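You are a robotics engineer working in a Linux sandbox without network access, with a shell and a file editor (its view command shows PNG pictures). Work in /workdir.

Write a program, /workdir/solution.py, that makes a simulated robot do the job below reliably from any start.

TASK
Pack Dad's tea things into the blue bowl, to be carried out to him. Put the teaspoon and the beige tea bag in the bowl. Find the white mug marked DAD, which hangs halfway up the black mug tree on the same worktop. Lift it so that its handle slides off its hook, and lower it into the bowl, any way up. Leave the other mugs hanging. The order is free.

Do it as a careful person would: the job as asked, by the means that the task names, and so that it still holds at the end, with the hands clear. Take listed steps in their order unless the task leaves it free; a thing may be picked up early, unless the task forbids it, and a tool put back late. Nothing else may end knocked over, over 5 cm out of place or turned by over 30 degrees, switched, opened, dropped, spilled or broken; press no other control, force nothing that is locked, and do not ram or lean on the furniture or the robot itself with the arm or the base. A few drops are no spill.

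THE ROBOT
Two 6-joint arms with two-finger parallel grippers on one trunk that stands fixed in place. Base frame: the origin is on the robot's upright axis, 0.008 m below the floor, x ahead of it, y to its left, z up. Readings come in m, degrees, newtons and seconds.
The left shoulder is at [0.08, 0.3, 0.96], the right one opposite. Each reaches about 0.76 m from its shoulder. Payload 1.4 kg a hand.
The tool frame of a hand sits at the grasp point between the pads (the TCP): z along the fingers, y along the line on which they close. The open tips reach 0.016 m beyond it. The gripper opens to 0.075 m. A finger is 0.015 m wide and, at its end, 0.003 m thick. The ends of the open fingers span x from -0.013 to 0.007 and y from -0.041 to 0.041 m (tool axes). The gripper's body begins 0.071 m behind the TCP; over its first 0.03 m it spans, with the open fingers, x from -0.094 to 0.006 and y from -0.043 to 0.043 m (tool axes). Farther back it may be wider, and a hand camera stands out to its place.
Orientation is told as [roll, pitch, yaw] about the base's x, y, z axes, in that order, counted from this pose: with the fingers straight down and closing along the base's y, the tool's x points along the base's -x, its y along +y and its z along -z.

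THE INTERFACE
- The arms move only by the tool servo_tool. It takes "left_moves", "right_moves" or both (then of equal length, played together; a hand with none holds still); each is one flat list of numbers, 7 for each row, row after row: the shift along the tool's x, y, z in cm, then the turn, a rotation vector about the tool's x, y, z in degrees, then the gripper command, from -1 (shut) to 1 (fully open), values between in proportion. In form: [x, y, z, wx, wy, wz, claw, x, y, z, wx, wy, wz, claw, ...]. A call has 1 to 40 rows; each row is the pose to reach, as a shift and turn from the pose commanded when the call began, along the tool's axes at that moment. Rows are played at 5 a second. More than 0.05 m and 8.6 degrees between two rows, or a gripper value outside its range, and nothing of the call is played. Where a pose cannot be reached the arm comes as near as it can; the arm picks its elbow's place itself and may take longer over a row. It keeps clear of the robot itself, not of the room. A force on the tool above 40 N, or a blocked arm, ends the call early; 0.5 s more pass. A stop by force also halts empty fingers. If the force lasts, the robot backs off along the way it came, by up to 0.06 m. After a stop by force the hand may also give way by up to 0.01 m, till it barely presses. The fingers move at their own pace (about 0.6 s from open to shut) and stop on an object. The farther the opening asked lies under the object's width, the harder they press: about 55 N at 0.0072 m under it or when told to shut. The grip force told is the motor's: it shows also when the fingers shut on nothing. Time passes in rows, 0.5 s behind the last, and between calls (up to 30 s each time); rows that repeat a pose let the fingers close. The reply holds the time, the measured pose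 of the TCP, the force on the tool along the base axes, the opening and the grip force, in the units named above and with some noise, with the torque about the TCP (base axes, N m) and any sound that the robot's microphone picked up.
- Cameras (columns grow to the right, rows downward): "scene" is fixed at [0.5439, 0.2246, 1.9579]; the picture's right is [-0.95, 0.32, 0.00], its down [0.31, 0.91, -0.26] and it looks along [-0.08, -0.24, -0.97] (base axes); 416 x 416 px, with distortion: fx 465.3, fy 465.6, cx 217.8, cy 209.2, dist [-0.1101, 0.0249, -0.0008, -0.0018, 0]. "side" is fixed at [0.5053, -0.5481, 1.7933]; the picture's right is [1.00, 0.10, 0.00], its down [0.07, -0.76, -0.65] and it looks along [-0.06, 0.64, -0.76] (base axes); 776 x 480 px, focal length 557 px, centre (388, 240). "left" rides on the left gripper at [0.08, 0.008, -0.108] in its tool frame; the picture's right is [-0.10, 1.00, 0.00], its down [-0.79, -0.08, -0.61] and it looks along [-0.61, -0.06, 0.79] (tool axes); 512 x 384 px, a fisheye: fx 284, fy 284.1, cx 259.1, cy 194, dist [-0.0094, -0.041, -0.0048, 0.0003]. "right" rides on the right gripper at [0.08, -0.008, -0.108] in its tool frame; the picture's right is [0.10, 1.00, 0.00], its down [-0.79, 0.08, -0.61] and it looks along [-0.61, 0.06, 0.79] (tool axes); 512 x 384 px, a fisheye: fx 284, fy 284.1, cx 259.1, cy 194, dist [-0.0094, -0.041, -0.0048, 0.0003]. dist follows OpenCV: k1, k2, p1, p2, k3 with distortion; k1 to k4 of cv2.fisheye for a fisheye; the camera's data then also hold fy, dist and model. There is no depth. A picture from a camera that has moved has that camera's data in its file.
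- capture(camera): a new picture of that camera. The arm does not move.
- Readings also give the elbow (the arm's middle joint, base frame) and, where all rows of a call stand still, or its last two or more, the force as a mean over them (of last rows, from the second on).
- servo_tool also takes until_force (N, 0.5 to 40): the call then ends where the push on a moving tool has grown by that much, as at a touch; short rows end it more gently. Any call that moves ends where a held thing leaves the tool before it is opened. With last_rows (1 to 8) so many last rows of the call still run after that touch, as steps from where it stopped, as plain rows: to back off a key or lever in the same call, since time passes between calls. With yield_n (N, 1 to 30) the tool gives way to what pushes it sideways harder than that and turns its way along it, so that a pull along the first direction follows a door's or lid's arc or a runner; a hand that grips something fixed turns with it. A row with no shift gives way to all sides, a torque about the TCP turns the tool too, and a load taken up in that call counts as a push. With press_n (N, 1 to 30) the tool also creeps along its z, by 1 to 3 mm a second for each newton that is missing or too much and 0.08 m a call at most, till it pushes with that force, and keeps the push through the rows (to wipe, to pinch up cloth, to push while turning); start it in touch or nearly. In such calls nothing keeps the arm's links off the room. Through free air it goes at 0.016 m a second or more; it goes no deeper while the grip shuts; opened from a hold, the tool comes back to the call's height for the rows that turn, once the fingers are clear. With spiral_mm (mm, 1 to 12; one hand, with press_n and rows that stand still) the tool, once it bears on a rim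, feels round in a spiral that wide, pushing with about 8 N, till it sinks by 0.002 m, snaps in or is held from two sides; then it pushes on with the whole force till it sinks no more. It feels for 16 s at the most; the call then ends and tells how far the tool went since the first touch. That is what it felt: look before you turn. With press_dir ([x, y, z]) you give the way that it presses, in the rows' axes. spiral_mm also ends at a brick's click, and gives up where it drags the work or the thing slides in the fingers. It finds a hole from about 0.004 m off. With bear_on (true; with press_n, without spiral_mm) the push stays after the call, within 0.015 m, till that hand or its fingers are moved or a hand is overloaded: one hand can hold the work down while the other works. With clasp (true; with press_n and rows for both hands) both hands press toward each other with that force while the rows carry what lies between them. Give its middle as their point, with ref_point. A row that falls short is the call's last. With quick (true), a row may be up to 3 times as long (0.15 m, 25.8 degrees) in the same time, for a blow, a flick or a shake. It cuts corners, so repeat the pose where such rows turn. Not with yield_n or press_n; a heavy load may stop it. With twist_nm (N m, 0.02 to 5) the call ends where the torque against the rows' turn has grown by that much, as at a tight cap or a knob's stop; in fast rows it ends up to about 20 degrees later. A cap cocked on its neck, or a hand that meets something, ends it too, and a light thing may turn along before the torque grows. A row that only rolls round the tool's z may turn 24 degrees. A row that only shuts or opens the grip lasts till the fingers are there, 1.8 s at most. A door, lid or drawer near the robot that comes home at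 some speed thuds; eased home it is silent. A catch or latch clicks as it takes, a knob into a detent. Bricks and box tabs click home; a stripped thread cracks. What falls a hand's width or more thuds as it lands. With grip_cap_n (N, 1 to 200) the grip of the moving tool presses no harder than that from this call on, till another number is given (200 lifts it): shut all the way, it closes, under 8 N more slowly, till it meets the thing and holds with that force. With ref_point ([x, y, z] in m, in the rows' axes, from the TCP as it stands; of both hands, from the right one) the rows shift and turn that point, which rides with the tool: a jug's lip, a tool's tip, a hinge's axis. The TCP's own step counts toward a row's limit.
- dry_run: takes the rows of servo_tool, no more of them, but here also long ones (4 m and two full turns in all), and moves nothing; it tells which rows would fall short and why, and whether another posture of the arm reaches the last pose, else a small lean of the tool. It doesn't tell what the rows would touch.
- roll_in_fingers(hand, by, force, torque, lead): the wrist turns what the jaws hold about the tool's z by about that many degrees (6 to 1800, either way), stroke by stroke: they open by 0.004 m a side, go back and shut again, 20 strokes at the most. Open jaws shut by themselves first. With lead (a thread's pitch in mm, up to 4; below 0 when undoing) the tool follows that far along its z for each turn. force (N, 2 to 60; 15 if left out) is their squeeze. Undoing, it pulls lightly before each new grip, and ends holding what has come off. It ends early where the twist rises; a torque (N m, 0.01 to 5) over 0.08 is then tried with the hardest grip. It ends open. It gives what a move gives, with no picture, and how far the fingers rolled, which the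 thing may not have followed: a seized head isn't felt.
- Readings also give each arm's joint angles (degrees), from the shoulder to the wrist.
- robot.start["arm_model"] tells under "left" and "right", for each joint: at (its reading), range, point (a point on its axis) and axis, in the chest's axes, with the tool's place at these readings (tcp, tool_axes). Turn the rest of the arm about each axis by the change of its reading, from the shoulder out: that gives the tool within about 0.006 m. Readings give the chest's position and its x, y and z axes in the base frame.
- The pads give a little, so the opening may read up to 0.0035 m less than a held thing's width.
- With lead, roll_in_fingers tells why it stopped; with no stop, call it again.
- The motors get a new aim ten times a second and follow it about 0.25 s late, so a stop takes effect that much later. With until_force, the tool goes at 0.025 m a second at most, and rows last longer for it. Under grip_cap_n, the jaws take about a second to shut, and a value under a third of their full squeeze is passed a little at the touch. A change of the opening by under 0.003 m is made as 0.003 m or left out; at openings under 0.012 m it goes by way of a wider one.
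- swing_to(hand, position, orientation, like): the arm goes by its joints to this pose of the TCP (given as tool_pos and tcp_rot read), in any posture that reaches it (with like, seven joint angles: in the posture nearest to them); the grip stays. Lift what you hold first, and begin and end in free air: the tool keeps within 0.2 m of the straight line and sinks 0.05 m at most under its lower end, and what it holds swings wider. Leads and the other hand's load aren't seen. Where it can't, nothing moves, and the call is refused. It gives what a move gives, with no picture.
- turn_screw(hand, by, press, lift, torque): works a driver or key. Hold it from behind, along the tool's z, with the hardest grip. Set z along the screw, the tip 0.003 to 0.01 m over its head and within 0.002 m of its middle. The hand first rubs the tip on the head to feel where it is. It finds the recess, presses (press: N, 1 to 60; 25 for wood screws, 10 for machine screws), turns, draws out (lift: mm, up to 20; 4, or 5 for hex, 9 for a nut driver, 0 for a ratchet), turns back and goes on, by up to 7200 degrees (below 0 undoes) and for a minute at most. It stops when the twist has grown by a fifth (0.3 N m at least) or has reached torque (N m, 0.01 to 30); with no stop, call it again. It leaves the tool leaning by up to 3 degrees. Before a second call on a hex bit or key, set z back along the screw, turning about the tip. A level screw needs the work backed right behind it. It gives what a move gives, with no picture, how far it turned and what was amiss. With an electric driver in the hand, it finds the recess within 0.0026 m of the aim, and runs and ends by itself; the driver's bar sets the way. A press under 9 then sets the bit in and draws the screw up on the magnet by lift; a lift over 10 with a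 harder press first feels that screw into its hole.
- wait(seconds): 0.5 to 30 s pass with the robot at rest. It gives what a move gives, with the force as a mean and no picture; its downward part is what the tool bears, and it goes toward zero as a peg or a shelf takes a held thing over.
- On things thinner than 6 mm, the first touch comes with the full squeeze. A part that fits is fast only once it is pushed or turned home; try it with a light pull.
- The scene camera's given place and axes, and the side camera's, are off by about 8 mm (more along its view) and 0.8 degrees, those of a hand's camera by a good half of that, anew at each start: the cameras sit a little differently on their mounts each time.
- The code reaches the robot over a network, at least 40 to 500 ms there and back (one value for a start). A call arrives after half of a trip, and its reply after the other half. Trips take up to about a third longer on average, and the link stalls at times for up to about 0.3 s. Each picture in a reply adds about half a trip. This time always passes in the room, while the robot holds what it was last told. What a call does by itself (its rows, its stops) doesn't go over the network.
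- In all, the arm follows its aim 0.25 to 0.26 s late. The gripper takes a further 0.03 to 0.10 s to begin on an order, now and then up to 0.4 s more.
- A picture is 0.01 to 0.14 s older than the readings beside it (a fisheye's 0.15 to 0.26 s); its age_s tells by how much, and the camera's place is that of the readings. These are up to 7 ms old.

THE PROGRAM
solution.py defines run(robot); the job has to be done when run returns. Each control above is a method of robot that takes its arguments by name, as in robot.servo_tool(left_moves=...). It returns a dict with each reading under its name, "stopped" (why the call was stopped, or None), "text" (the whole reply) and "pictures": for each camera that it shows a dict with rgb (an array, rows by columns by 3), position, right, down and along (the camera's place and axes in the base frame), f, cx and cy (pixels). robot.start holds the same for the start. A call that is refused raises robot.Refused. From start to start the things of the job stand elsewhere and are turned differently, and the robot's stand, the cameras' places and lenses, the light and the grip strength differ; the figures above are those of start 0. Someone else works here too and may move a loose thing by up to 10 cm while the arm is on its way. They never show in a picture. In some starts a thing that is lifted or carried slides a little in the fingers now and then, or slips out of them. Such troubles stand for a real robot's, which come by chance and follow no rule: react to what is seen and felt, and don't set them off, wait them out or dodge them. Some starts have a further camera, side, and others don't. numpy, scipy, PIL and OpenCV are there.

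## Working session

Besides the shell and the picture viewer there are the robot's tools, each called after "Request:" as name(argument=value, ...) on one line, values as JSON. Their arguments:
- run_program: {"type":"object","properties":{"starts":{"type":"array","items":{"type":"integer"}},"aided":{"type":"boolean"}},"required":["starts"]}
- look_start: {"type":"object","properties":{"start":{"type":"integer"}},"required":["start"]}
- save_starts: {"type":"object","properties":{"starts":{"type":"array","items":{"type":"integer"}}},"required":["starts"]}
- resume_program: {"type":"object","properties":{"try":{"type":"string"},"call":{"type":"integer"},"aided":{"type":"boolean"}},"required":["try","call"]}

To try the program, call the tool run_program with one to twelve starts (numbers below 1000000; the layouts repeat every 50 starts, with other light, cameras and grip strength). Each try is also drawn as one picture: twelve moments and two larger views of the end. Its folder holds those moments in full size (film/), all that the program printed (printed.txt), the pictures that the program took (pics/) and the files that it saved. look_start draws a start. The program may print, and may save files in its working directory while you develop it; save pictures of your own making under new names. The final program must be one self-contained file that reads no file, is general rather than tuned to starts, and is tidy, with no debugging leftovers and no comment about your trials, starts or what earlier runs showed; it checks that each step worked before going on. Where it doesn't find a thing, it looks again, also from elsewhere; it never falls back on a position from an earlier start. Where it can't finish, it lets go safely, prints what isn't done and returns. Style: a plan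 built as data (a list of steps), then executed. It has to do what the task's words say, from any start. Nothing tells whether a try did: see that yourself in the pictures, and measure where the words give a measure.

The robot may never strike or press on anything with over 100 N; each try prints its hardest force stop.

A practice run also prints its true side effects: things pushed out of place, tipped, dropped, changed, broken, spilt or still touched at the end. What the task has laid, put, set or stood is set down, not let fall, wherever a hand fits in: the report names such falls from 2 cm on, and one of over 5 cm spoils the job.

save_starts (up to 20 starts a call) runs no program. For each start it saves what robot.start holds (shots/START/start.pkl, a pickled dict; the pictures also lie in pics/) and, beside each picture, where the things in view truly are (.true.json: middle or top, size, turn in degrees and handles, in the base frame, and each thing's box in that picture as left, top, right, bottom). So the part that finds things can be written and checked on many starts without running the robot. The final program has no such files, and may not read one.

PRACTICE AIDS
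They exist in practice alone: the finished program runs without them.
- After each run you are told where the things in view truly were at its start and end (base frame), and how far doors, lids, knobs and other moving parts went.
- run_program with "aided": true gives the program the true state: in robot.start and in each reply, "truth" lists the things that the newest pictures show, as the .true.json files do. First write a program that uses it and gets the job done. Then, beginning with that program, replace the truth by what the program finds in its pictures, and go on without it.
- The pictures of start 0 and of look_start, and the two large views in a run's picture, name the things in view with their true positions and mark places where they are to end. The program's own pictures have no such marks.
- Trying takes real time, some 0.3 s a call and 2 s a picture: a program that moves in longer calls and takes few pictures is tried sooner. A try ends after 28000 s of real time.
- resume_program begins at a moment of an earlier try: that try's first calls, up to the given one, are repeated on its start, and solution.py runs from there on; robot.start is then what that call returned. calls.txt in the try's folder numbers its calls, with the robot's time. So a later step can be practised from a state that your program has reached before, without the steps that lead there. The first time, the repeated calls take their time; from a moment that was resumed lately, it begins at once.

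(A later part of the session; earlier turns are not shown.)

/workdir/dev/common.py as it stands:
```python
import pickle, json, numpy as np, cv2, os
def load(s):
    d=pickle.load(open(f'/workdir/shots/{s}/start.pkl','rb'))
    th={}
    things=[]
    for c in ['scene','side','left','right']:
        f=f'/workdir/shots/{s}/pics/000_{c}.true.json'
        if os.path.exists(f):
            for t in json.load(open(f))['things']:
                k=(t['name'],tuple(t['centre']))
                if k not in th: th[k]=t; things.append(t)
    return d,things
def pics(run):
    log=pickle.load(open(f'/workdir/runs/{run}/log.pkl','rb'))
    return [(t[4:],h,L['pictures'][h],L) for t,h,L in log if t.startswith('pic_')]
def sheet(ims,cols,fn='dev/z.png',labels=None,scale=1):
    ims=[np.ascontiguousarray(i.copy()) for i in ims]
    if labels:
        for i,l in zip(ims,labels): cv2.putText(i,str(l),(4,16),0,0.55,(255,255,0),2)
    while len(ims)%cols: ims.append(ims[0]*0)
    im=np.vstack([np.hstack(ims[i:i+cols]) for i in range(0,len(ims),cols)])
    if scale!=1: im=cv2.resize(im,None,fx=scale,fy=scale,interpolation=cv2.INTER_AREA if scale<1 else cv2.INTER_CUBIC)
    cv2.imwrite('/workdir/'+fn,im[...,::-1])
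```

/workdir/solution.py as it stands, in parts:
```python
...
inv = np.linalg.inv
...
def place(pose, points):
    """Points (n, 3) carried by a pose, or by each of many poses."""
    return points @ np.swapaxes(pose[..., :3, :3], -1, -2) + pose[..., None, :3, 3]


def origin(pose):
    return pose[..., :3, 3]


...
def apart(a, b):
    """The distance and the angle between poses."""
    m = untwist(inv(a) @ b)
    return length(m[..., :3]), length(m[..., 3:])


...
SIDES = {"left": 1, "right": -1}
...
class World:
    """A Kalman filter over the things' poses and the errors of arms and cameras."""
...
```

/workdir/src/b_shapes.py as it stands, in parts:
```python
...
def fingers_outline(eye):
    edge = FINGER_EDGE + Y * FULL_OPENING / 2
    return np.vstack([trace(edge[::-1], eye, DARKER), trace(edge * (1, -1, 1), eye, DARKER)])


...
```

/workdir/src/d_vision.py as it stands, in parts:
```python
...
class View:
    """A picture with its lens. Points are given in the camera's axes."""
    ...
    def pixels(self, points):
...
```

```bash
cd /workdir && cat src/e_world.py
```

```text
# ------------------------------------------------------------------------ the model of the room

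# support: how much of the outline must lie on edges to follow a thing; proof: what it takes to find it anew.
Thing = namedtuple("Thing", "outline distance support proof height")
FLAT = ("tea bag", "teaspoon")
NOMINAL_WORKTOP = 0.91
JOINT_ERRORS = np.diag(np.array([1.2, 2, 2.5, 2.5, 3, 3.5]) ** 2)
ARM_PLAY = spread(0.0015, 0.3)
FIXED_CAMERA_ERROR = spread((0.008, 0.008, 0.014), 0.8)
ON_WORKTOP = spread((0.02, 0.02, 0.0004), (0.3, 0.3, 12))
IN_BOWL = spread((0.012, 0.012, 0.006), 12)
SHAPE_ERROR = spread(0.0005, 0.5)


def anywhere(poses):
    return np.ones(poses.shape[:-2])


class World:
    """A Kalman filter over the things' poses and the errors of arms and cameras."""

    def __init__(self, start):
        self.hooks = list(HOOKS)
        self.things = {
            "bowl": Thing(bowl_outline, bowl_distance, 0.5, 0.22, BOWL_HEIGHT),
            "tree": Thing(lambda eye: tree_outline(eye, self.hooks), lambda points: tree_distance(points, self.hooks),
                          0.4, 0.1, 0.18),
            "room": Thing(room_outline, room_distance, 0.5, 0.15, 0),
            "mug": Thing(mug_outline, mug_distance, 0.45, 0.35, MUG_RADIUS),
            "tea bag": Thing(bag_outline, bag_distance, 0.7, 0.5, 0.005),
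            "teaspoon": Thing(spoon_outline, spoon_distance, 0.6, 0.58, 0.004)}
        names = [*self.things, "worktop", "scene", "side", *SIDES, *(side + " play" for side in SIDES)]
        self.slot = {name: np.arange(6) + 6 * i for i, name in enumerate(names)}
        self.x, self.cov = np.zeros(6 * len(names)), np.zeros((6 * len(names),) * 2)
        self.bearer = {}        # what each known thing rests on: the worktop, a hand or the bowl
        self.anchor = {}        # its pose there
        self.reading, self.width, self.told_mount, self.mount, self.last_look = {}, {}, {}, {}, {}
        self.note(start)
        self.loosen("worktop", spread((0, 0, 0.012), 0))
        self.loosen("scene", FIXED_CAMERA_ERROR)
        self.loosen("side", FIXED_CAMERA_ERROR)
        for side in SIDES:
            self.loosen(side, JOINT_ERRORS)
            self.loosen(side + " play", ARM_PLAY)
            self.calibrate(side, View(side, start["pictures"][side]))

    # The state

    def note(self, reply):
        for side in SIDES:
            self.reading[side], self.width[side] = read_tool(reply, side), reply[f"{side}_width"]

    def loosen(self, name, covariance, keep=1.0):
        """Add doubt about a part of the state, after fading what was known by the factor keep."""
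        i = self.slot[name]
        self.x[i] *= keep
        self.cov[i] *= keep
        self.cov[:, i] *= keep
        self.cov[np.ix_(i, i)] += covariance

    def put(self, name, pose, covariance, bearer="worktop"):
        self.bearer[name] = bearer
        self.anchor[name] = inv(self.pose(bearer)) @ pose
        self.loosen(name, covariance, keep=0)

    def forget(self, name):
        self.bearer.pop(name, None)
        self.anchor.pop(name, None)

    def borne_by(self, bearer):
        return [name for name in self.bearer if self.bearer[name] == bearer]

    def part(self, name, x=None):
        return (self.x if x is None else x)[..., self.slot[name]]

    def height(self):
        return NOMINAL_WORKTOP + self.part("worktop")[2]

    def pose(self, name, x=None):
        if name in SIDES:
            return self.tool(name, x)
        offset = twist(self.part(name, x))
        return offset if name == "worktop" else self.pose(self.bearer[name], x) @ self.anchor[name] @ offset

    def joints(self, side, x=None):
        return joints_for(side, self.reading[side]) + self.part(side, x)

    def tool(self, side, x=None):
        """Where the tool truly is."""
        return links(side, self.joints(side, x))[-1] @ twist(self.part(side + " play", x))

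    def eye(self, view, x=None):
        if view.camera in SIDES:
            return self.tool(view.camera, x) @ self.mount[view.camera]
        return view.told @ twist(self.part(view.camera, x))

    def linearise(self, measure, x):
        values = measure(np.vstack([x, x + 1e-5 * np.eye(len(x))]))
        return values[0], (values[1:] - values[0]).T / 1e-5

    def update(self, misfit):
        """Take in a measurement; misfit(x) is its error in standard deviations."""
        x = self.x
        for _ in range(3):
            error, slopes = self.linearise(misfit, x)
            gain = self.cov @ slopes.T @ inv(slopes @ self.cov @ slopes.T + np.eye(len(error)))
            x = self.x - gain @ (error + slopes @ (self.x - x))
        cov = self.cov - gain @ slopes @ self.cov
        self.x, self.cov = x, (cov + cov.T) / 2

    def calibrate(self, side, view):
        """Find how a camera sits on its hand from the outlines of the open fingers."""
        tool = self.reading[side]
        mount = self.told_mount[side] = inv(tool) @ view.told
        outline = moved(inv(mount), fingers_outline(origin(mount)))
        match = view.refine(lambda pose: (outline, np.ones(len(outline), bool)), np.eye(4),
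                            spread(0.004, 0.4), reaches=(16, 10, 6, 3, 2))
        self.mount[side] = mount @ inv(match.pose)
        self.last_look[side] = tool
        self.update(lambda x: (origin(self.tool(side, x)) - origin(tool)) / 0.008)

    # Distances

    def distance(self, points, skip=()):
        """From points to the nearest thing, piece of furniture or arm that is not named in skip."""
        nearest = np.full(points.shape[:-1], 1.0)
        for name in self.anchor.keys() - set(skip):
            nearest = np.minimum(nearest, self.things[name].distance(place(inv(self.pose(name)), points)))
        if "room" in self.anchor and "worktop" not in skip:
            nearest = np.minimum(nearest, worktop_distance(place(inv(self.pose("room")), points)))
        for side in SIDES.keys() - set(skip):
            frames = links(side, self.joints(side))
            spine = np.array([origin(f) for f in (*frames[:4], frames[4] @ shift((-0.03, 0, -0.05)))])
            nearest = np.minimum(nearest, to_path(points, spine) - 0.055)
        return nearest

    def in_sight(self, eye, points, skip):
        """Whether nothing lies between each point and the eye."""
        steps = np.r_[0.003:0.12:0.004, 0.12:0.75:0.015]
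        rays = eye - points
        probes = points[:, None] + unit(rays)[:, None] * np.minimum(steps, length(rays)[:, None])[..., None]
        below = ["worktop"] if eye[2] > self.height() else []
        return self.distance(probes, {*FLAT, *below, *skip}).min(1) > -0.001

    # Seeing

    def view(self, camera, picture):
        view = View(camera, picture)
        if camera in SIDES:
            view.cover_hand(inv(self.mount[camera]), self.width[camera])
            tool = self.reading[camera] = view.told @ inv(self.told_mount[camera])
            travel = untwist(inv(self.last_look[camera]) @ tool)
            keep = 0.95 * np.exp(-length(travel[:3]) / 0.15 - length(travel[3:]) / 40)
            self.loosen(camera + " play", (1 - keep**2) * ARM_PLAY, keep)
            self.last_look[camera] = tool
        return view

    def outliner(self, view, name):
        """A function from a thing's pose before the camera to its outline and what shows of it."""
        thing, eye = self.things[name], self.eye(view)

        def outline_at(pose):
            outline = thing.outline(origin(inv(pose)))
            points = place(eye @ pose, outline[:, 0])
            shown = view.shows(place(pose, outline[:, 0]))
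            shown[shown] = self.in_sight(origin(eye), points[shown], (name, view.camera))
            return outline, shown
        return outline_at

    def expect(self, view, name):
        """A thing's pose before the camera, and its covariance."""
        pose = inv(self.eye(view)) @ self.pose(name)
        _, slopes = self.linearise(lambda x: untwist(inv(self.eye(view, x) @ pose) @ self.pose(name, x)), self.x)
        return pose, slopes @ self.cov @ slopes.T + SHAPE_ERROR

    def absorb(self, view, name, match):
        values, vectors = np.linalg.eigh(match.information @ inv(np.eye(6) + SHAPE_ERROR @ match.information))
        root = vectors * np.sqrt(np.maximum(values, 0))
        self.update(lambda x: untwist(inv(self.eye(view, x) @ match.pose) @ self.pose(name, x)) @ root)

    def track(self, view, name):
        """Look for a thing where it should be: True if seen, False if gone, None if in doubt."""
        pose, doubt = self.expect(view, name)
        if name in FLAT and unit(origin(inv(pose)))[2] < 0.17:      # edge-on
            return None
        nudge = spread((0.004, 0.004, 0), (0, 0, 3 * (name != "room")))
        match = view.match(self.outliner(view, name), pose, 2 * doubt + nudge)
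        if match.support < self.things[name].support or match.share < 0.25:
            return False if match.share > 0.5 and match.support < 0.7 * self.things[name].support else None
        jump = untwist(inv(pose) @ match.pose)
        if jump @ match.information @ np.linalg.solve(np.eye(6) + doubt @ match.information, jump) > 30:
            if match.support < 0.65 or match.share < 0.5:
                return None
            self.loosen(name, 9 * nudge)
        self.absorb(view, name, match)
        return True

    def sweep(self, view, name, postures, centre, radius, allowed):
        """The likeliest poses for a thing in one of the postures, from the picture laid flat."""
        cell, margin = 0.002, 0.45 if name == "room" else 0.2
        inner, border = int(radius / cell), int(margin / cell)
        ticks = np.arange(-inner - border, inner + border + 1) * cell
        level = np.r_[centre[:2], self.height() + self.things[name].height]
        eye = self.eye(view)
        plane = place(inv(eye), level + np.stack([*np.meshgrid(ticks, ticks), np.zeros((len(ticks),) * 2)], -1))
        steep = length(plane) < 4 * (eye[2, 3] - level[2])
        colour = self.things[name].outline(Z)[0, 2]
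        field = edge_field(sample(view.image, view.pixels(plane)), colour, 1.2) * (view.shows(plane) & steep)[..., None]
        size = 2 * inner + 1
        coarse = np.linspace(-radius, radius, size // 5)
        spots = np.stack([*np.meshgrid(coarse, coarse), np.zeros((len(coarse),) * 2)], -1)
        peaks = []
        for posture in postures:
            pose = shift((*centre[:2], self.height())) @ posture
            outline = sketch(moved(pose, self.things[name].outline(place(inv(pose), origin(eye))[0])))
            rays = np.stack([outline[:, 0], outline[:, 0] + 1e-3 * outline[:, 1]]) - origin(eye)
            flat = (origin(eye) + rays * ((level[2] - eye[2, 3]) / rays[..., 2:]) - level)[..., :2]
            inward = unit(flat[1] - flat[0])[:, ::-1] * (1, -1)
            merit = np.zeros((size, size), np.float32)
            for (column, row), way in zip(np.round(flat[0] / cell).astype(int) + border, inward.astype(np.float32)):
                if 0 <= min(row, column) and max(row, column) <= 2 * border:
                    patch = field[row:row + size, column:column + size]
                    merit += patch[..., 0] * way[0] + patch[..., 1] * way[1]
            merit *= cv2.resize(allowed(shift(spots) @ pose).astype(np.uint8), merit.shape,
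                                interpolation=cv2.INTER_NEAREST)
            for _ in range(3):
                _, top, _, spot = cv2.minMaxLoc(merit)
                if top > 0.12 * len(outline):
                    peaks.append((top / len(outline), shift((*(np.array(spot) - inner) * cell, 0)) @ pose))
                cv2.circle(merit, spot, 12, 0, -1)
        return [pose for _, pose in sorted(peaks, key=lambda peak: -peak[0])[:6]]

    def search(self, view, name, postures, centre, radius, allowed=anywhere, doubt=ON_WORKTOP, bearer="worktop", rigour=1.0):
        """Look for a thing all over an area, and take it into the model if it is there."""
        before = self.bearer.copy(), self.anchor.copy(), self.x.copy(), self.cov.copy()
        found = []
        for pose in self.sweep(view, name, postures, centre, radius, allowed):
            self.put(name, pose, doubt / 9)
            match = view.refine(self.outliner(view, name), *self.expect(view, name), reaches=(5, 3, 2))
            proof = match.support**2 * match.share
            if match.support >= self.things[name].support and proof > rigour * self.things[name].proof:
                found.append((proof, pose, match))
        self.bearer, self.anchor, self.x, self.cov = before
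        if found:
            _, pose, match = max(found, key=lambda entry: entry[0])
            self.put(name, pose, doubt, bearer)
            self.absorb(view, name, match)
        return bool(found)
```

```bash
cd /workdir && cat > dev/lift.py <<'E'
import cv2,numpy as np,sys,pickle,re
rows=[]
for r in sys.argv[1:]:
    start,log=pickle.load(open(f'/workdir/runs/{r}/log.pkl','rb'))
    t=open(f'/workdir/runs/{r}/detail.txt').read()
    a,b=t.split('> take mug')[:2]
    cs=[int(c) for c in re.findall(r'pic\d+ c(\d+)',a)[-1:]+re.findall(r'pic\d+ c(\d+)',b)[:3]]
    ims=[]
    for c in cs:
        k,kw,L=log[c-1]; im=L['pictures'][kw['camera']]['rgb'][::-1,::-1,::-1]
        im=((im/255.)**.6*255).astype('uint8')[134:384,140:350]
        ims.append(cv2.resize(im,None,fx=2.2,fy=2.2,interpolation=cv2.INTER_CUBIC))
    rows.append(np.hstack(ims))
cv2.imwrite('/workdir/dev/z.jpg',np.vstack(rows))
E
python3 dev/lift.py 025_start204 025_start205 025_start200
```

```text
(no output)
```

View /workdir/dev/z.jpg

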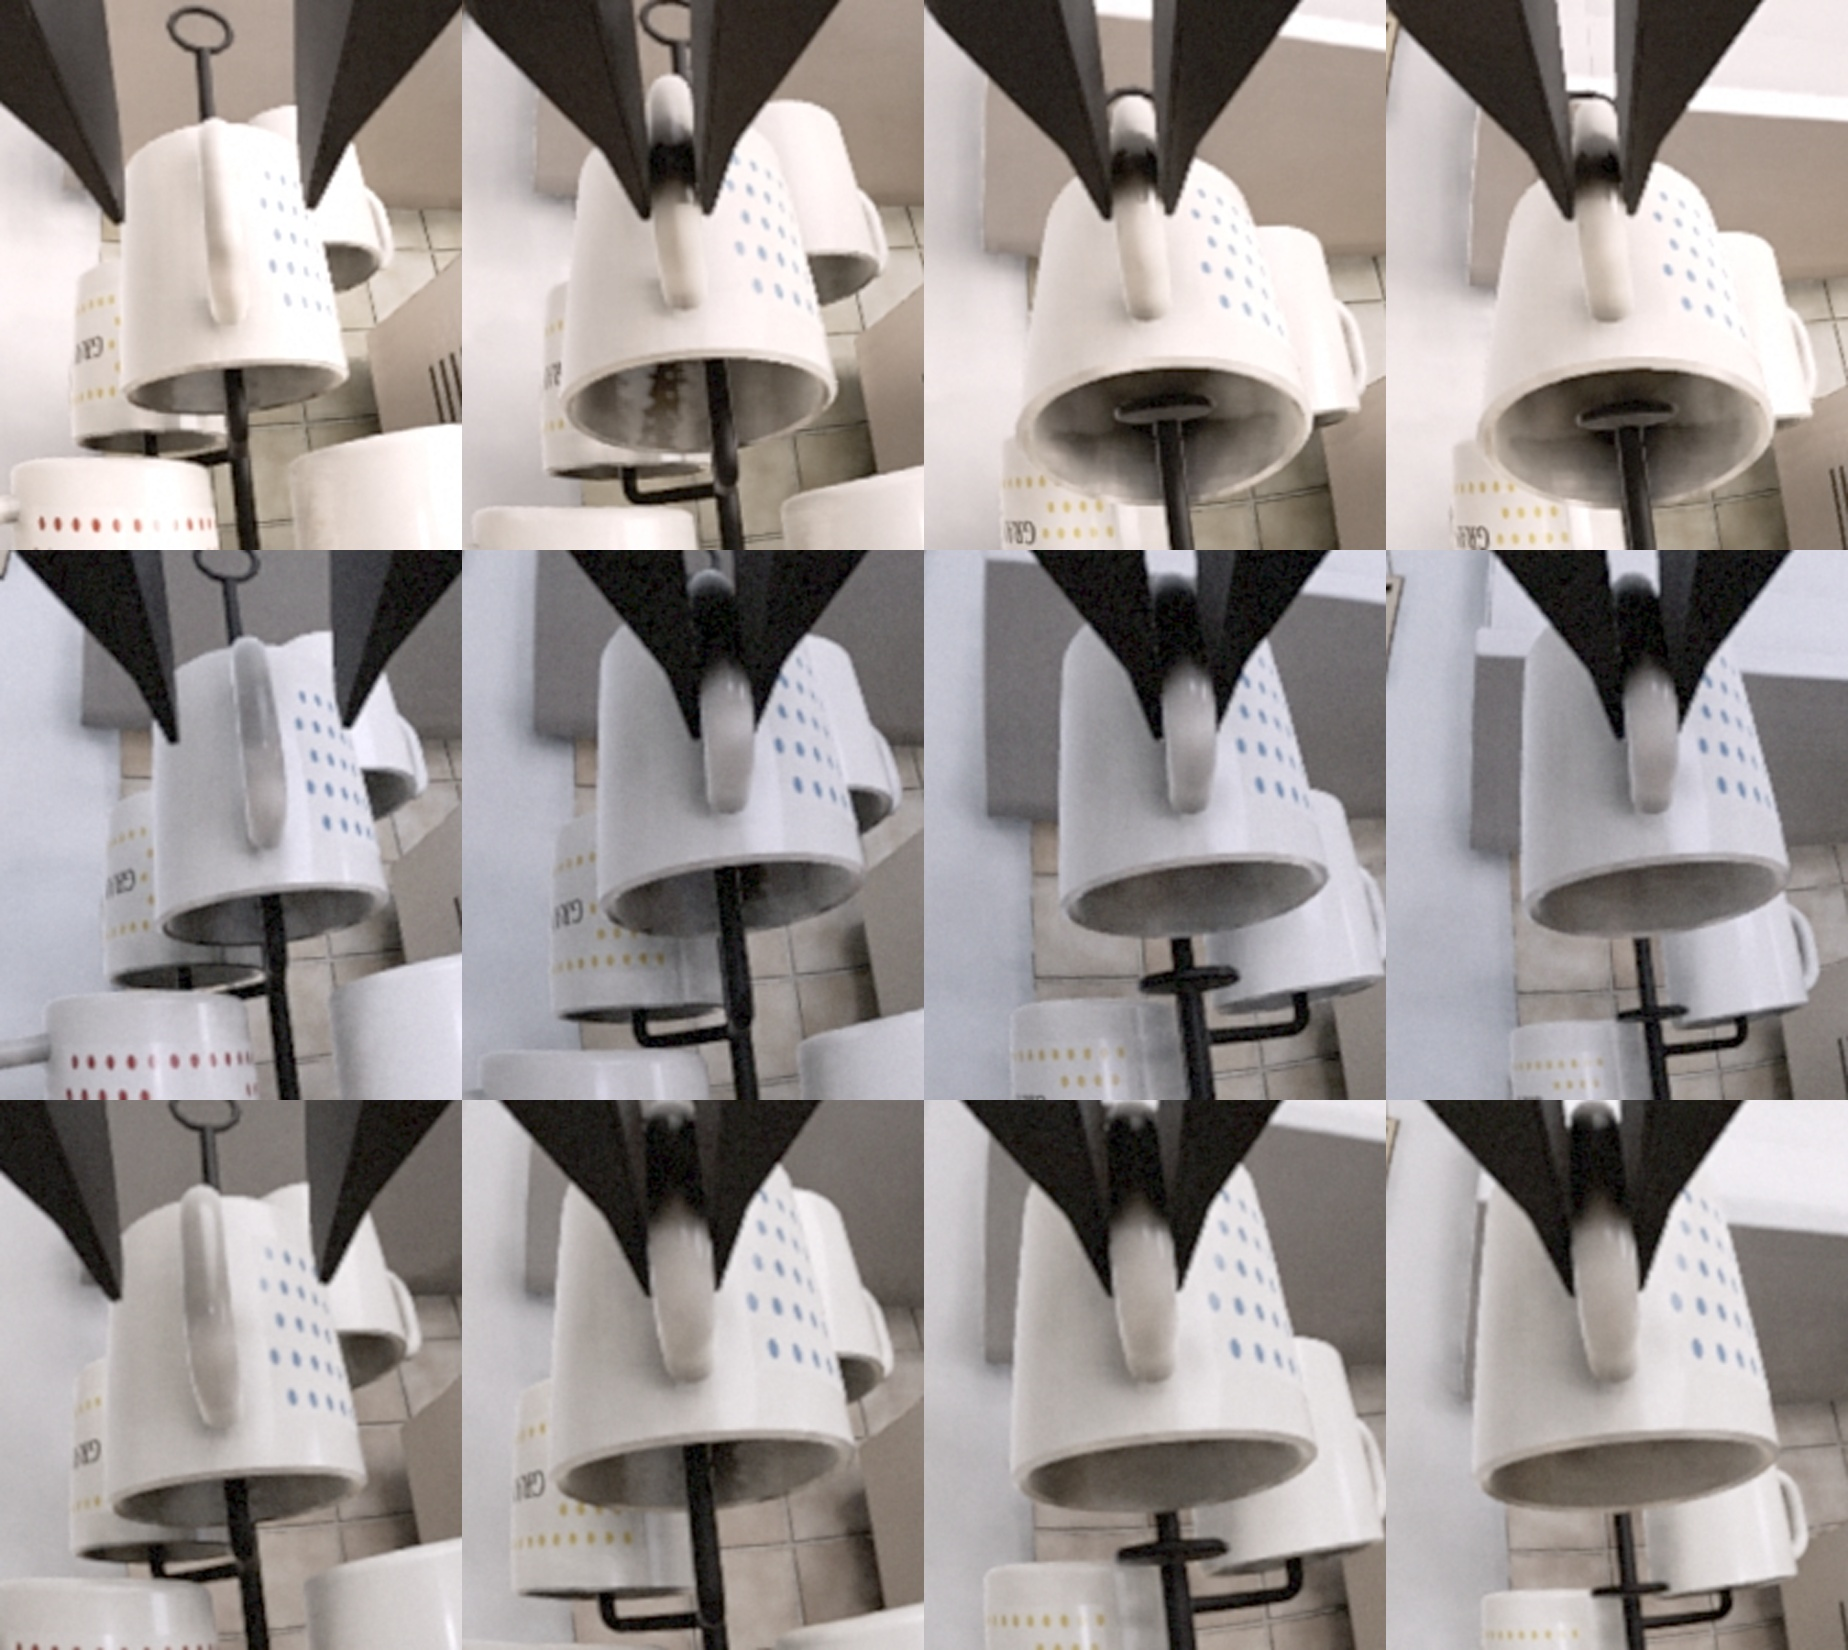

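```bash
cd /workdir && cat src/d_vision.py; cat dev/lib.py; cat > dev/c1.py <<'E'
import sys,pickle,glob; sys.path.insert(0,'/workdir')
import numpy as np,cv2
from solution import *
for r in sorted(glob.glob('/workdir/runs/02[2345]_*')):
    start,log=pickle.load(open(r+'/log.pkl','rb'))
    w=World(start); s=r[-8:]
    for side in SIDES:
        tip=np.array([0,0,.012])
        e=place(w.told_mount[side]@inv(w.mount[side]),tip)[0]-tip
        s+=f"  {side[0]} d{((origin(w.mount[side])-origin(w.told_mount[side]))*1000).round(1)} a{apart(w.mount[side],w.told_mount[side])[1]:.1f}"
    sys.stdout.write(s+' '+' '.join(x for x in open(r+'/printed.txt').read().split() if x.startswith(('gap','bag:l','bag:r','oon:','mug:')))+'\n')
E
python3 dev/c1.py
```

```text
# ------------------------------------------------------------------------------------ vision

Match = namedtuple("Match", "pose information support share")


def sample(image, pixels):
    flat = pixels.reshape(len(pixels), -1, 2).astype(np.float32)
    values = cv2.remap(image, flat, None, cv2.INTER_LINEAR, borderMode=cv2.BORDER_REPLICATE)
    return values.reshape(pixels.shape[:-1] + image.shape[2:])


def edge_field(image, colour, blur):
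    """For each pixel the way towards more of a colour mix, about 1 long on a clear edge."""
    smooth = cv2.GaussianBlur(np.sqrt(image) @ colour.astype(np.float32), (0, 0), blur)
    slope = np.dstack([cv2.Sobel(smooth, -1, 1, 0), cv2.Sobel(smooth, -1, 0, 1)]) * blur / 8
    return slope / np.sqrt(length(slope)[..., None] ** 2 + 0.05**2)


def sketch(outline):
    """A few samples of an outline, all of one colour mix."""
    outline = outline[(outline[:, 2] == outline[0, 2]).all(1)]
    return outline[::1 + len(outline) // 90]


class View:
    """A picture with its lens. Points are given in the camera's axes."""

    def __init__(self, camera, picture):
        self.camera = camera
        image = cv2.GaussianBlur(picture["rgb"].astype(np.float32), (0, 0), 0.7)
        self.image = image / np.maximum(np.percentile(image, 92, axis=(0, 1)), 20).astype(np.float32)
        self.told = shift(picture["position"])
        axes = np.transpose([picture["right"], picture["down"], picture["along"]])
        self.told[:3, :3] = Rotation.from_matrix(axes).as_matrix()
        self.focal = np.array([picture["f"], picture.get("fy", picture["f"])])
        self.centre = np.array([picture["cx"], picture["cy"]])
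        self.distortion = picture.get("dist", np.zeros(5))
        self.fisheye = picture.get("model") == "fisheye"
        self.free = np.zeros(image.shape[:2], np.uint8)
        self.free[3:-3, 3:-3] = 1
        if self.fisheye:
            rows, columns = np.indices(self.free.shape)
            self.free[np.hypot(columns - self.centre[0], rows - self.centre[1]) > 268] = 0

    def pixels(self, points):
        x, y, z = np.moveaxis(points, -1, 0)
        k = self.distortion
        if self.fisheye:
            r = np.hypot(x, y) + 1e-12
            angle = np.minimum(np.arctan2(r, z), 1.3)
            gain = angle * np.polyval([*k[::-1], 1], angle**2) / r
            return np.stack([x * gain, y * gain], -1) * self.focal + self.centre
        x, y = np.clip([x, y] / np.maximum(z, 1e-3), -1.2, 1.2)
        r2 = x * x + y * y
        gain = np.polyval([k[4], k[1], k[0], 1], r2)
        u = x * gain + 2 * k[2] * x * y + k[3] * (r2 + 2 * x * x)
        v = y * gain + 2 * k[3] * x * y + k[2] * (r2 + 2 * y * y)
        return np.stack([u, v], -1) * self.focal + self.centre

    def shows(self, points):
        column, row = np.moveaxis(np.round(self.pixels(points)).astype(int), -1, 0)
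        height, width = self.free.shape
        return self.free[np.clip(row, 0, height - 1), np.clip(column, 0, width - 1)] > 0

    def cover_hand(self, tool, opening):
        """Leave out the parts of the picture that the hand itself fills."""
        finger = np.array([(0.007, 0, 0.016), (-0.007, 0, 0.014), (0.007, 0.003, 0.016), (0.007, 0.024, -0.048),
                           (0.007, 0.024, -0.07), (0.007, 0, -0.07), (-0.06, 0, -0.06)]) + Y * opening / 2
        for part in (finger, finger * (1, -1, 1), block((-0.094, 0.008), (-0.047, 0.047), (-0.06, -0.1))):
            edge = silhouette(place(tool, part), np.zeros(3))[:, 0]
            polygon = [np.round(self.pixels(edge)).astype(np.int32)]
            cv2.fillPoly(self.free, polygon, 0)
            cv2.polylines(self.free, polygon, True, 0, 7)

    def normals(self, pose, outline):
        """The outline's pixels and their outward directions."""
        pixels = self.pixels(place(pose, outline[:, 0]))
        tangent = unit(self.pixels(place(pose, outline[:, 0] + 1e-4 * outline[:, 1])) - pixels)
        return pixels, tangent[..., ::-1] * (1, -1)

    def edges(self, pixels, normals, colours, reach):
        """How far along each normal the best edge lies, and whether there is one."""
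        offsets = np.arange(-reach - 1.5, reach + 1.6, 0.5)
        line = pixels[:, None] + offsets[:, None] * normals[:, None]
        beside = normals[:, None, ::-1] * (1, -1)
        profile = sum(sample(self.image, line + k * beside) for k in (-1, 0, 1)) / 3
        profile = np.einsum("nki,ni->nk", profile, colours)
        drop = profile[:, :-2] - profile[:, 2:]
        before, here, after = drop[:, :-2], drop[:, 1:-1], drop[:, 2:]
        offsets = offsets[2:-2]
        peak = (here >= before) & (here > after) & (here > 0.018)
        merit = peak * np.sqrt(np.abs(here)) * np.exp(-(offsets / reach) ** 2)
        best = np.arange(len(pixels)), merit.argmax(1)
        bend = np.minimum(before - 2 * here + after, -1e-6)
        return offsets[best[1]] + (peak * 0.25 * (before - after) / bend)[best], peak[best]

    def refine(self, outline_at, start, prior, guess=np.zeros(6), reaches=(8, 5, 3, 2)):
        """Pull a pose onto the picture's edges; outline_at(pose) gives the outline and what shows of it."""
        m, stiffness = guess.copy(), inv(prior)
        nudges = np.r_[[1e-4] * 3, [0.05] * 3]
        for reach in reaches:
            pose = start @ twist(m)
            if reach in (reaches[0], reaches[-1]):
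                outline, shown = outline_at(pose)
                outline = outline[shown]
                if len(outline) < 10:
                    return Match(pose, np.zeros((6, 6)), 0.0, shown.mean())
            pixels, normals = self.normals(pose, outline)
            gaps, found = self.edges(pixels, normals, outline[:, 2], reach)
            nudged = self.pixels(place(start @ twist(m + np.diag(nudges)), outline[:, 0]))
            slopes = np.einsum("kni,ni->nk", nudged - pixels, normals) / nudges
            step, scale = np.zeros(6), max(0.5, reach / 4)
            for _ in range(5):
                weights = found / (1 + ((gaps - slopes @ step) / scale) ** 2) / (1.5 * scale) ** 2
                pull = slopes.T * weights
                step = np.linalg.solve(pull @ slopes + stiffness, pull @ gaps - stiffness @ m)
            m += step
        blur = pull.sum(1)      # blur widens or narrows the whole outline, which tells nothing of its pose
        information = pull @ slopes - np.outer(blur, blur) / (weights.sum() + 0.3**-2)
        support = np.mean(found & (np.abs(gaps - slopes @ step) < 1.2))
        return Match(start @ twist(m), information, support, shown.mean())

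    def match(self, outline_at, start, prior):
        """Try many poses within the prior, and refine the likeliest."""
        outline, shown = outline_at(start)
        if shown.sum() < 10:
            return Match(start, np.zeros((6, 6)), 0.0, shown.mean())
        outline = sketch(outline[shown])
        draws = np.random.default_rng(0).normal(size=(1500, 6))
        guesses = draws @ np.linalg.cholesky(prior).T
        _, normals = self.normals(start, outline)
        pixels = self.pixels(place(start @ twist(guesses), outline[:, 0]))
        merit = -np.einsum("kni,ni->k", sample(edge_field(self.image, outline[0, 2], 2.0), pixels), normals)
        best = Match(start, np.zeros((6, 6)), 0.0, shown.mean())
        for guess in [*guesses[np.argsort(-merit)[:3]], np.zeros(6)]:
            match = self.refine(outline_at, start, prior, guess)
            if match.support * match.share > best.support * best.share:
                best = match
            if best.support > 0.85:
                break
        return best


import sys,glob,time,pickle,os
sys.path.insert(0,'/workdir/dev')
from common import *
exec(''.join(open(f).read() for f in sorted(glob.glob('/workdir/src/[a-y]_*.py'))))
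np.set_printoptions(precision=4,suppress=True,linewidth=200)
def overlay(w,view,names=None,z=2):
    im=(np.clip(view.image,0,1.1)**.7/1.07*255).astype('uint8'); im=cv2.resize(im,None,fx=z,fy=z,interpolation=cv2.INTER_CUBIC)
    for n in names or list(w.anchor):
        pose=inv(w.eye(view))@w.pose(n); o,s=w.outliner(view,n)(pose)
        for q in view.pixels(place(pose,o[s,0])): cv2.circle(im,tuple(int(round(z*c+(z-1)/2)) for c in q),1,(255,0,0),-1)
    return im
def get(T,n): return next((t for t in T if t['name']==n),None)
def yaw(P): return np.degrees(np.arctan2(P[1,0],P[0,0]))
def truth_world(s):
    st,T=load(s); w=World(st); v=w.view('scene',st['pictures']['scene']); anyw=lambda P:np.ones(P.shape[:-2],bool)
    w.search(v,'bowl',[np.eye(4)],np.array([.55,0]),.4,anyw); b=origin(w.pose('bowl'))
    def al(P):
        c=np.einsum('...ji,...j->...i',P[...,:3,:3],b-origin(P)); return (c[...,0]>.03)&(c[...,0]<.25)&(c[...,1]<-.03)&(c[...,1]>-.45)
    w.search(v,'room',about(Z,np.arange(-60,61,3.)),b+[-.05,.15,0],.3,al)
    tb=get(T,'cereal bowl'); z=tb['foot_top_z'][0]; R=shift(np.r_[(tb['centre']-b)[:2],z-b[2]])@w.pose('room'); w.x[:]=0; w.x[w.slot['worktop'][2]]=z-NOMINAL_WORKTOP; tiny=spread(1e-3,.1)
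    w.put('room',R,tiny)
    for n,k in(('bowl','cereal bowl'),('tea bag',)*2,('teaspoon',)*2):
        t=get(T,k); w.put(n,shift([*t['centre'][:2],z])@about(Z,t['yaw']*(n!='bowl')),tiny)
    m=[t for t in T if t['name']=='mug' and abs(t['centre'][2]-z-.191)<.01 and abs(t['yaw'])>100][0]
    M=shift(m['centre'])@about(Z,m['yaw'])@shift((-.0185,0,-.046)); w.put('mug',M,tiny); w.put('tree',M@inv(HOOKS[0]),tiny); w.hooks.pop(0)
    return w
def desc(side,T):
    z=T[:3,2]; return f"{side[0].upper()} tilt {np.degrees(np.arccos(-z[2])):3.0f} lean {np.degrees(np.arcsin(T[2,1])):3.0f} q {joints_for(side,T).round().astype(int).tolist()}"
def revive(run,call):
    st,log=pickle.load(open(f'/workdir/runs/{run}/log.pkl','rb')); s=pickle.load(open(f'/workdir/runs/{run}/states.pkl','rb'))[call]
    w=World(st); w.x[:]=0; w.cov*=0.01; w.mount=s['mount']; w.width=dict(s['width']); w.x[w.slot['worktop'][2]]=s['poses']['bowl'][2,3]-NOMINAL_WORKTOP
    for h in SIDES: w.reading[h]=s['poses'][h]
    for n in ('room','bowl','tree','mug','tea bag','teaspoon'):
        if n in s['bearer']: w.put(n,s['poses'][n],spread(.001,.5),s['bearer'][n])
    if 'mug' in s['bearer']: w.hooks.pop(0)
    k,kw,L=log[call-1]; c=kw['camera']; v=View(c,L['pictures'][c])
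    if c in SIDES: v.cover_hand(inv(w.mount[c]),w.width[c])
    else: v.told=s['eye']
    return w,v,L
start103  l d[-2.  -1.7  0.8] a0.4  r d[ 2.7  2.  -3.3] a0.4 gap-2 bag:l gap-1 oon:r mug:l gap4
start110  l d[-4.   3.2  7.2] a0.2  r d[-4.5 -1.7 -0.1] a0.3 gap-0 bag:l gap-3 gap3 gap-0 gap-2 gap-4 gap-4 mug:l gap-2
start117  l d[-2.  -0.3  8.6] a0.2  r d[ 1.3 -6.8  0.6] a0.2 gap-1 bag:l gap-1 bag:l gap-2 oon:r mug:l gap11
start124  l d[9.7 1.4 1.8] a0.3  r d[-2.8 -1.2 -5.2] a0.4 gap-1 bag:l gap-2 oon:r mug:l gap2
start131  l d[ 1.6 -3.5  5.8] a0.4  r d[ 2.6  6.6 -1. ] a0.5 gap-0 bag:l gap-1 oon:r mug:l gap25
start138  l d[ 4.4  5.8 -1.8] a0.3  r d[-5.5  4.2  2.5] a0.3 gap-2 bag:l gap-1 bag:l gap-4 oon:r mug:r gap2
start145  l d[-4.1  3.1  2.8] a0.1  r d[-2.  -2.5  2. ] a0.3 gap-1 bag:l gap-4 oon:l mug:l gap1
start149  l d[  2.3  -2.8 -11.3] a0.5  r d[-6.4 -0.8 -1.7] a0.3 gap-2 bag:l gap-1 oon:r mug:l gap9
start107  l d[ 1.9  0.3 -1.2] a0.4  r d[-7.1  3.   2.1] a0.4 gap-1 bag:l gap-1 oon:r mug:l gap3
start116  l d[-1.4  2.2 -0.7] a0.1  r d[ 5.3  3.9 -4.1] a0.3 gap-2 bag:l gap-3 gap-2 oon:r mug:l gap5
start119  l d[0.1 2.  3.5] a0.4  r d[-5.7  1.5  2.4] a0.4 gap-0 bag:l gap-2 oon:r mug:l gap4
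start125  l d[-5.4  4.2  4.1] a0.2  r d[  3.    2.7 -15.2] a0.6 gap0 bag:l gap-8 oon:r mug:l gap2
start128  l d[-1.3  0.3  7.2] a0.1  r d[ 1.7 -3.4 -6. ] a0.4 gap-1 bag:l gap-5 gap-4 oon:r mug:l gap12
start132  l d[-2.   0.6 -0.3] a0.8  r d[-1.8 -1.1 -0.9] a0.4 gap-0 bag:l gap-4 oon:r mug:l gap1
start139  l d[ 2.   2.8 -3.8] a0.4  r d[-5.9 -1.4  2.1] a0.6 gap0 bag:l gap-0 oon:r mug:l gap5
start160  l d[-0.4  4.1  1.6] a0.3  r d[ 0.7  2.6 -5.2] a0.7 gap0 bag:l gap-3 oon:r mug:l gap7
start122  l d[-1.7 -3.4  4.2] a0.4  r d[-1.2  0.8 -0.2] a0.5 gap-0 bag:l gap-4 oon:l mug:l gap0
start123  l d[ 0.9 -2.9 -1.5] a0.1  r d[-2.5 -1.9  3.9] a0.4 gap-2 bag:l gap-3 oon:r mug:l gap-7
start126  l d[ 0.   3.1 -2. ] a0.7  r d[ 3.7 -1.3  1.9] a0.4 gap-1 bag:l gap-2 oon:r mug:l gap4
start135  l d[-5.   0.5 -3.5] a0.3  r d[-1.9 -5.2 -2.5] a0.4 gap-1 bag:l gap-1 gap-1 gap-2 oon:l mug:l gap-1
start137  l d[-1.5  0.2  3.7] a0.2  r d[-5.4  3.   2.3] a0.3 gap-2 bag:l gap-1 oon:r mug:l gap3
start140  l d[ 4.6 -1.9 -6.3] a0.4  r d[ 2.5 -4.5 -7.7] a0.4 gap-1 bag:l gap-2 gap-3 oon:r mug:l gap12
start142  l d[-2.3 -0.9 -7.4] a0.4  r d[ 7.8  0.9 -1.2] a0.5 gap-1 bag:l gap-3 oon:r mug:l gap-2
start143  l d[ 1.7  0.3 -0.6] a0.3  r d[-1.4 -2.7  1.8] a0.2 gap-2 bag:l gap-3 oon:r mug:r gap8
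start144  l d[ 1.8  3.4 -2. ] a0.5  r d[-2.4  1.6  0.5] a0.2 gap-0 bag:l gap-3 gap-2 oon:r mug:l gap10
start146  l d[ 1.1 -2.3 -7.1] a0.2  r d[-0.1 -0.1 -2.3] a0.5 gap-1 bag:l gap-3 oon:r mug:l gap3
start147  l d[ 2.9  3.6 -0.4] a0.3  r d[ 2.8  0.9 -8.8] a0.5 gap-1 bag:l gap-1 oon:r mug:l gap19
start148  l d[ 2.5  0.4 -4.2] a0.2  r d[-0.7  1.7 -6.2] a0.5 gap-0 bag:l gap1 oon:r mug:l gap5
start200  l d[-4.5 -6.4 11.2] a0.2  r d[-2.5  0.6  3.7] a0.2 gap-1 bag:l gap-1 oon:r mug:l gap-2
start201  l d[-6.7 -2.6  8.9] a0.4  r d[-6.4 -0.3  0.4] a0.5 gap-1 bag:l gap-2 oon:l mug:l gap4
start202  l d[ 1.5  1.7 -5.8] a0.4  r d[-3.8  1.2  0.3] a0.2 gap-2 bag:l gap2 oon:r mug:l gap2
start204  l d[  6.5  -2.9 -16.8] a0.6  r d[-0.4 -3.2  0.3] a0.3 gap-10 bag:l gap-3 oon:r mug:l
start205  l d[ 7.4  3.6 -6.6] a0.3  r d[-4.9  2.1  2.3] a0.2 gap-1 bag:l gap-2 oon:r mug:l gap3
start206  l d[ 9.7 -2.4 -8.4] a0.4  r d[ 3.9  0.3 -2.8] a0.5 gap-1 bag:l gap-0 gap-1 oon:l mug:l gap2
start208  l d[-6.9 -0.6 11.7] a0.4  r d[-2.1 -5.2  0.4] a0.4 gap-1 bag:l gap-2 oon:r mug:l gap-1
start209  l d[ 3.9  1.  -1.7] a0.7  r d[-3.5 -5.7 10.2] a0.4 gap-2 bag:l gap-3 oon:r mug:l gap1
start211  l d[ 1.  -0.7  7.4] a0.6  r d[-3.6  2.  -4.4] a0.2 gap-0 bag:l gap-2 oon:r mug:l gap5
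start212  l d[-2.2 -4.   2.8] a0.4  r d[-5.8  1.2  4.1] a0.6 gap-1 bag:l gap-1 oon:r mug:l gap1
start213  l d[ 0.3  0.9 -0.1] a0.5  r d[-8.1 -1.1  7.9] a0.6 gap-1 bag:l gap-2 gap-1 oon:r mug:l gap1
start214  l d[-3.4 -3.  -3.8] a0.4  r d[-5.   2.8  5.4] a0.3 gap-5 bag:l gap-7 oon:l mug:l gap8
```

```bash
cd /workdir && cat > dev/c2.py <<'E'
from lib import *
ims=[]
for a in sys.argv[1:]:
    r,side=a.split(':'); side={'l':'left','r':'right'}[side]
    start,log=pickle.load(open(glob.glob(f'/workdir/runs/*_start{r}')[-1]+'/log.pkl','rb'))
    w=World(start); v=View(side,start['pictures'][side])
    im=(np.clip(v.image,0,1.1)**.45/1.05*255).astype('uint8'); z=2; im=cv2.resize(im,None,fx=z,fy=z,interpolation=cv2.INTER_CUBIC)
    o=fingers_outline(origin(w.mount[side]))
    for q in v.pixels(place(inv(w.mount[side]),o[:,0])): cv2.circle(im,tuple(int(round(z*c+(z-1)/2)) for c in q),1,(255,0,0),-1)
    ims.append(im[300:768,112:912,::-1])
cv2.imwrite('/workdir/dev/z.jpg',np.vstack([np.hstack(ims[i:i+2]) for i in range(0,len(ims),2)]))
E
cd dev && python3 c2.py 204:l 125:r 214:l 214:r 208:l 205:l
```

```text
(no output)
```

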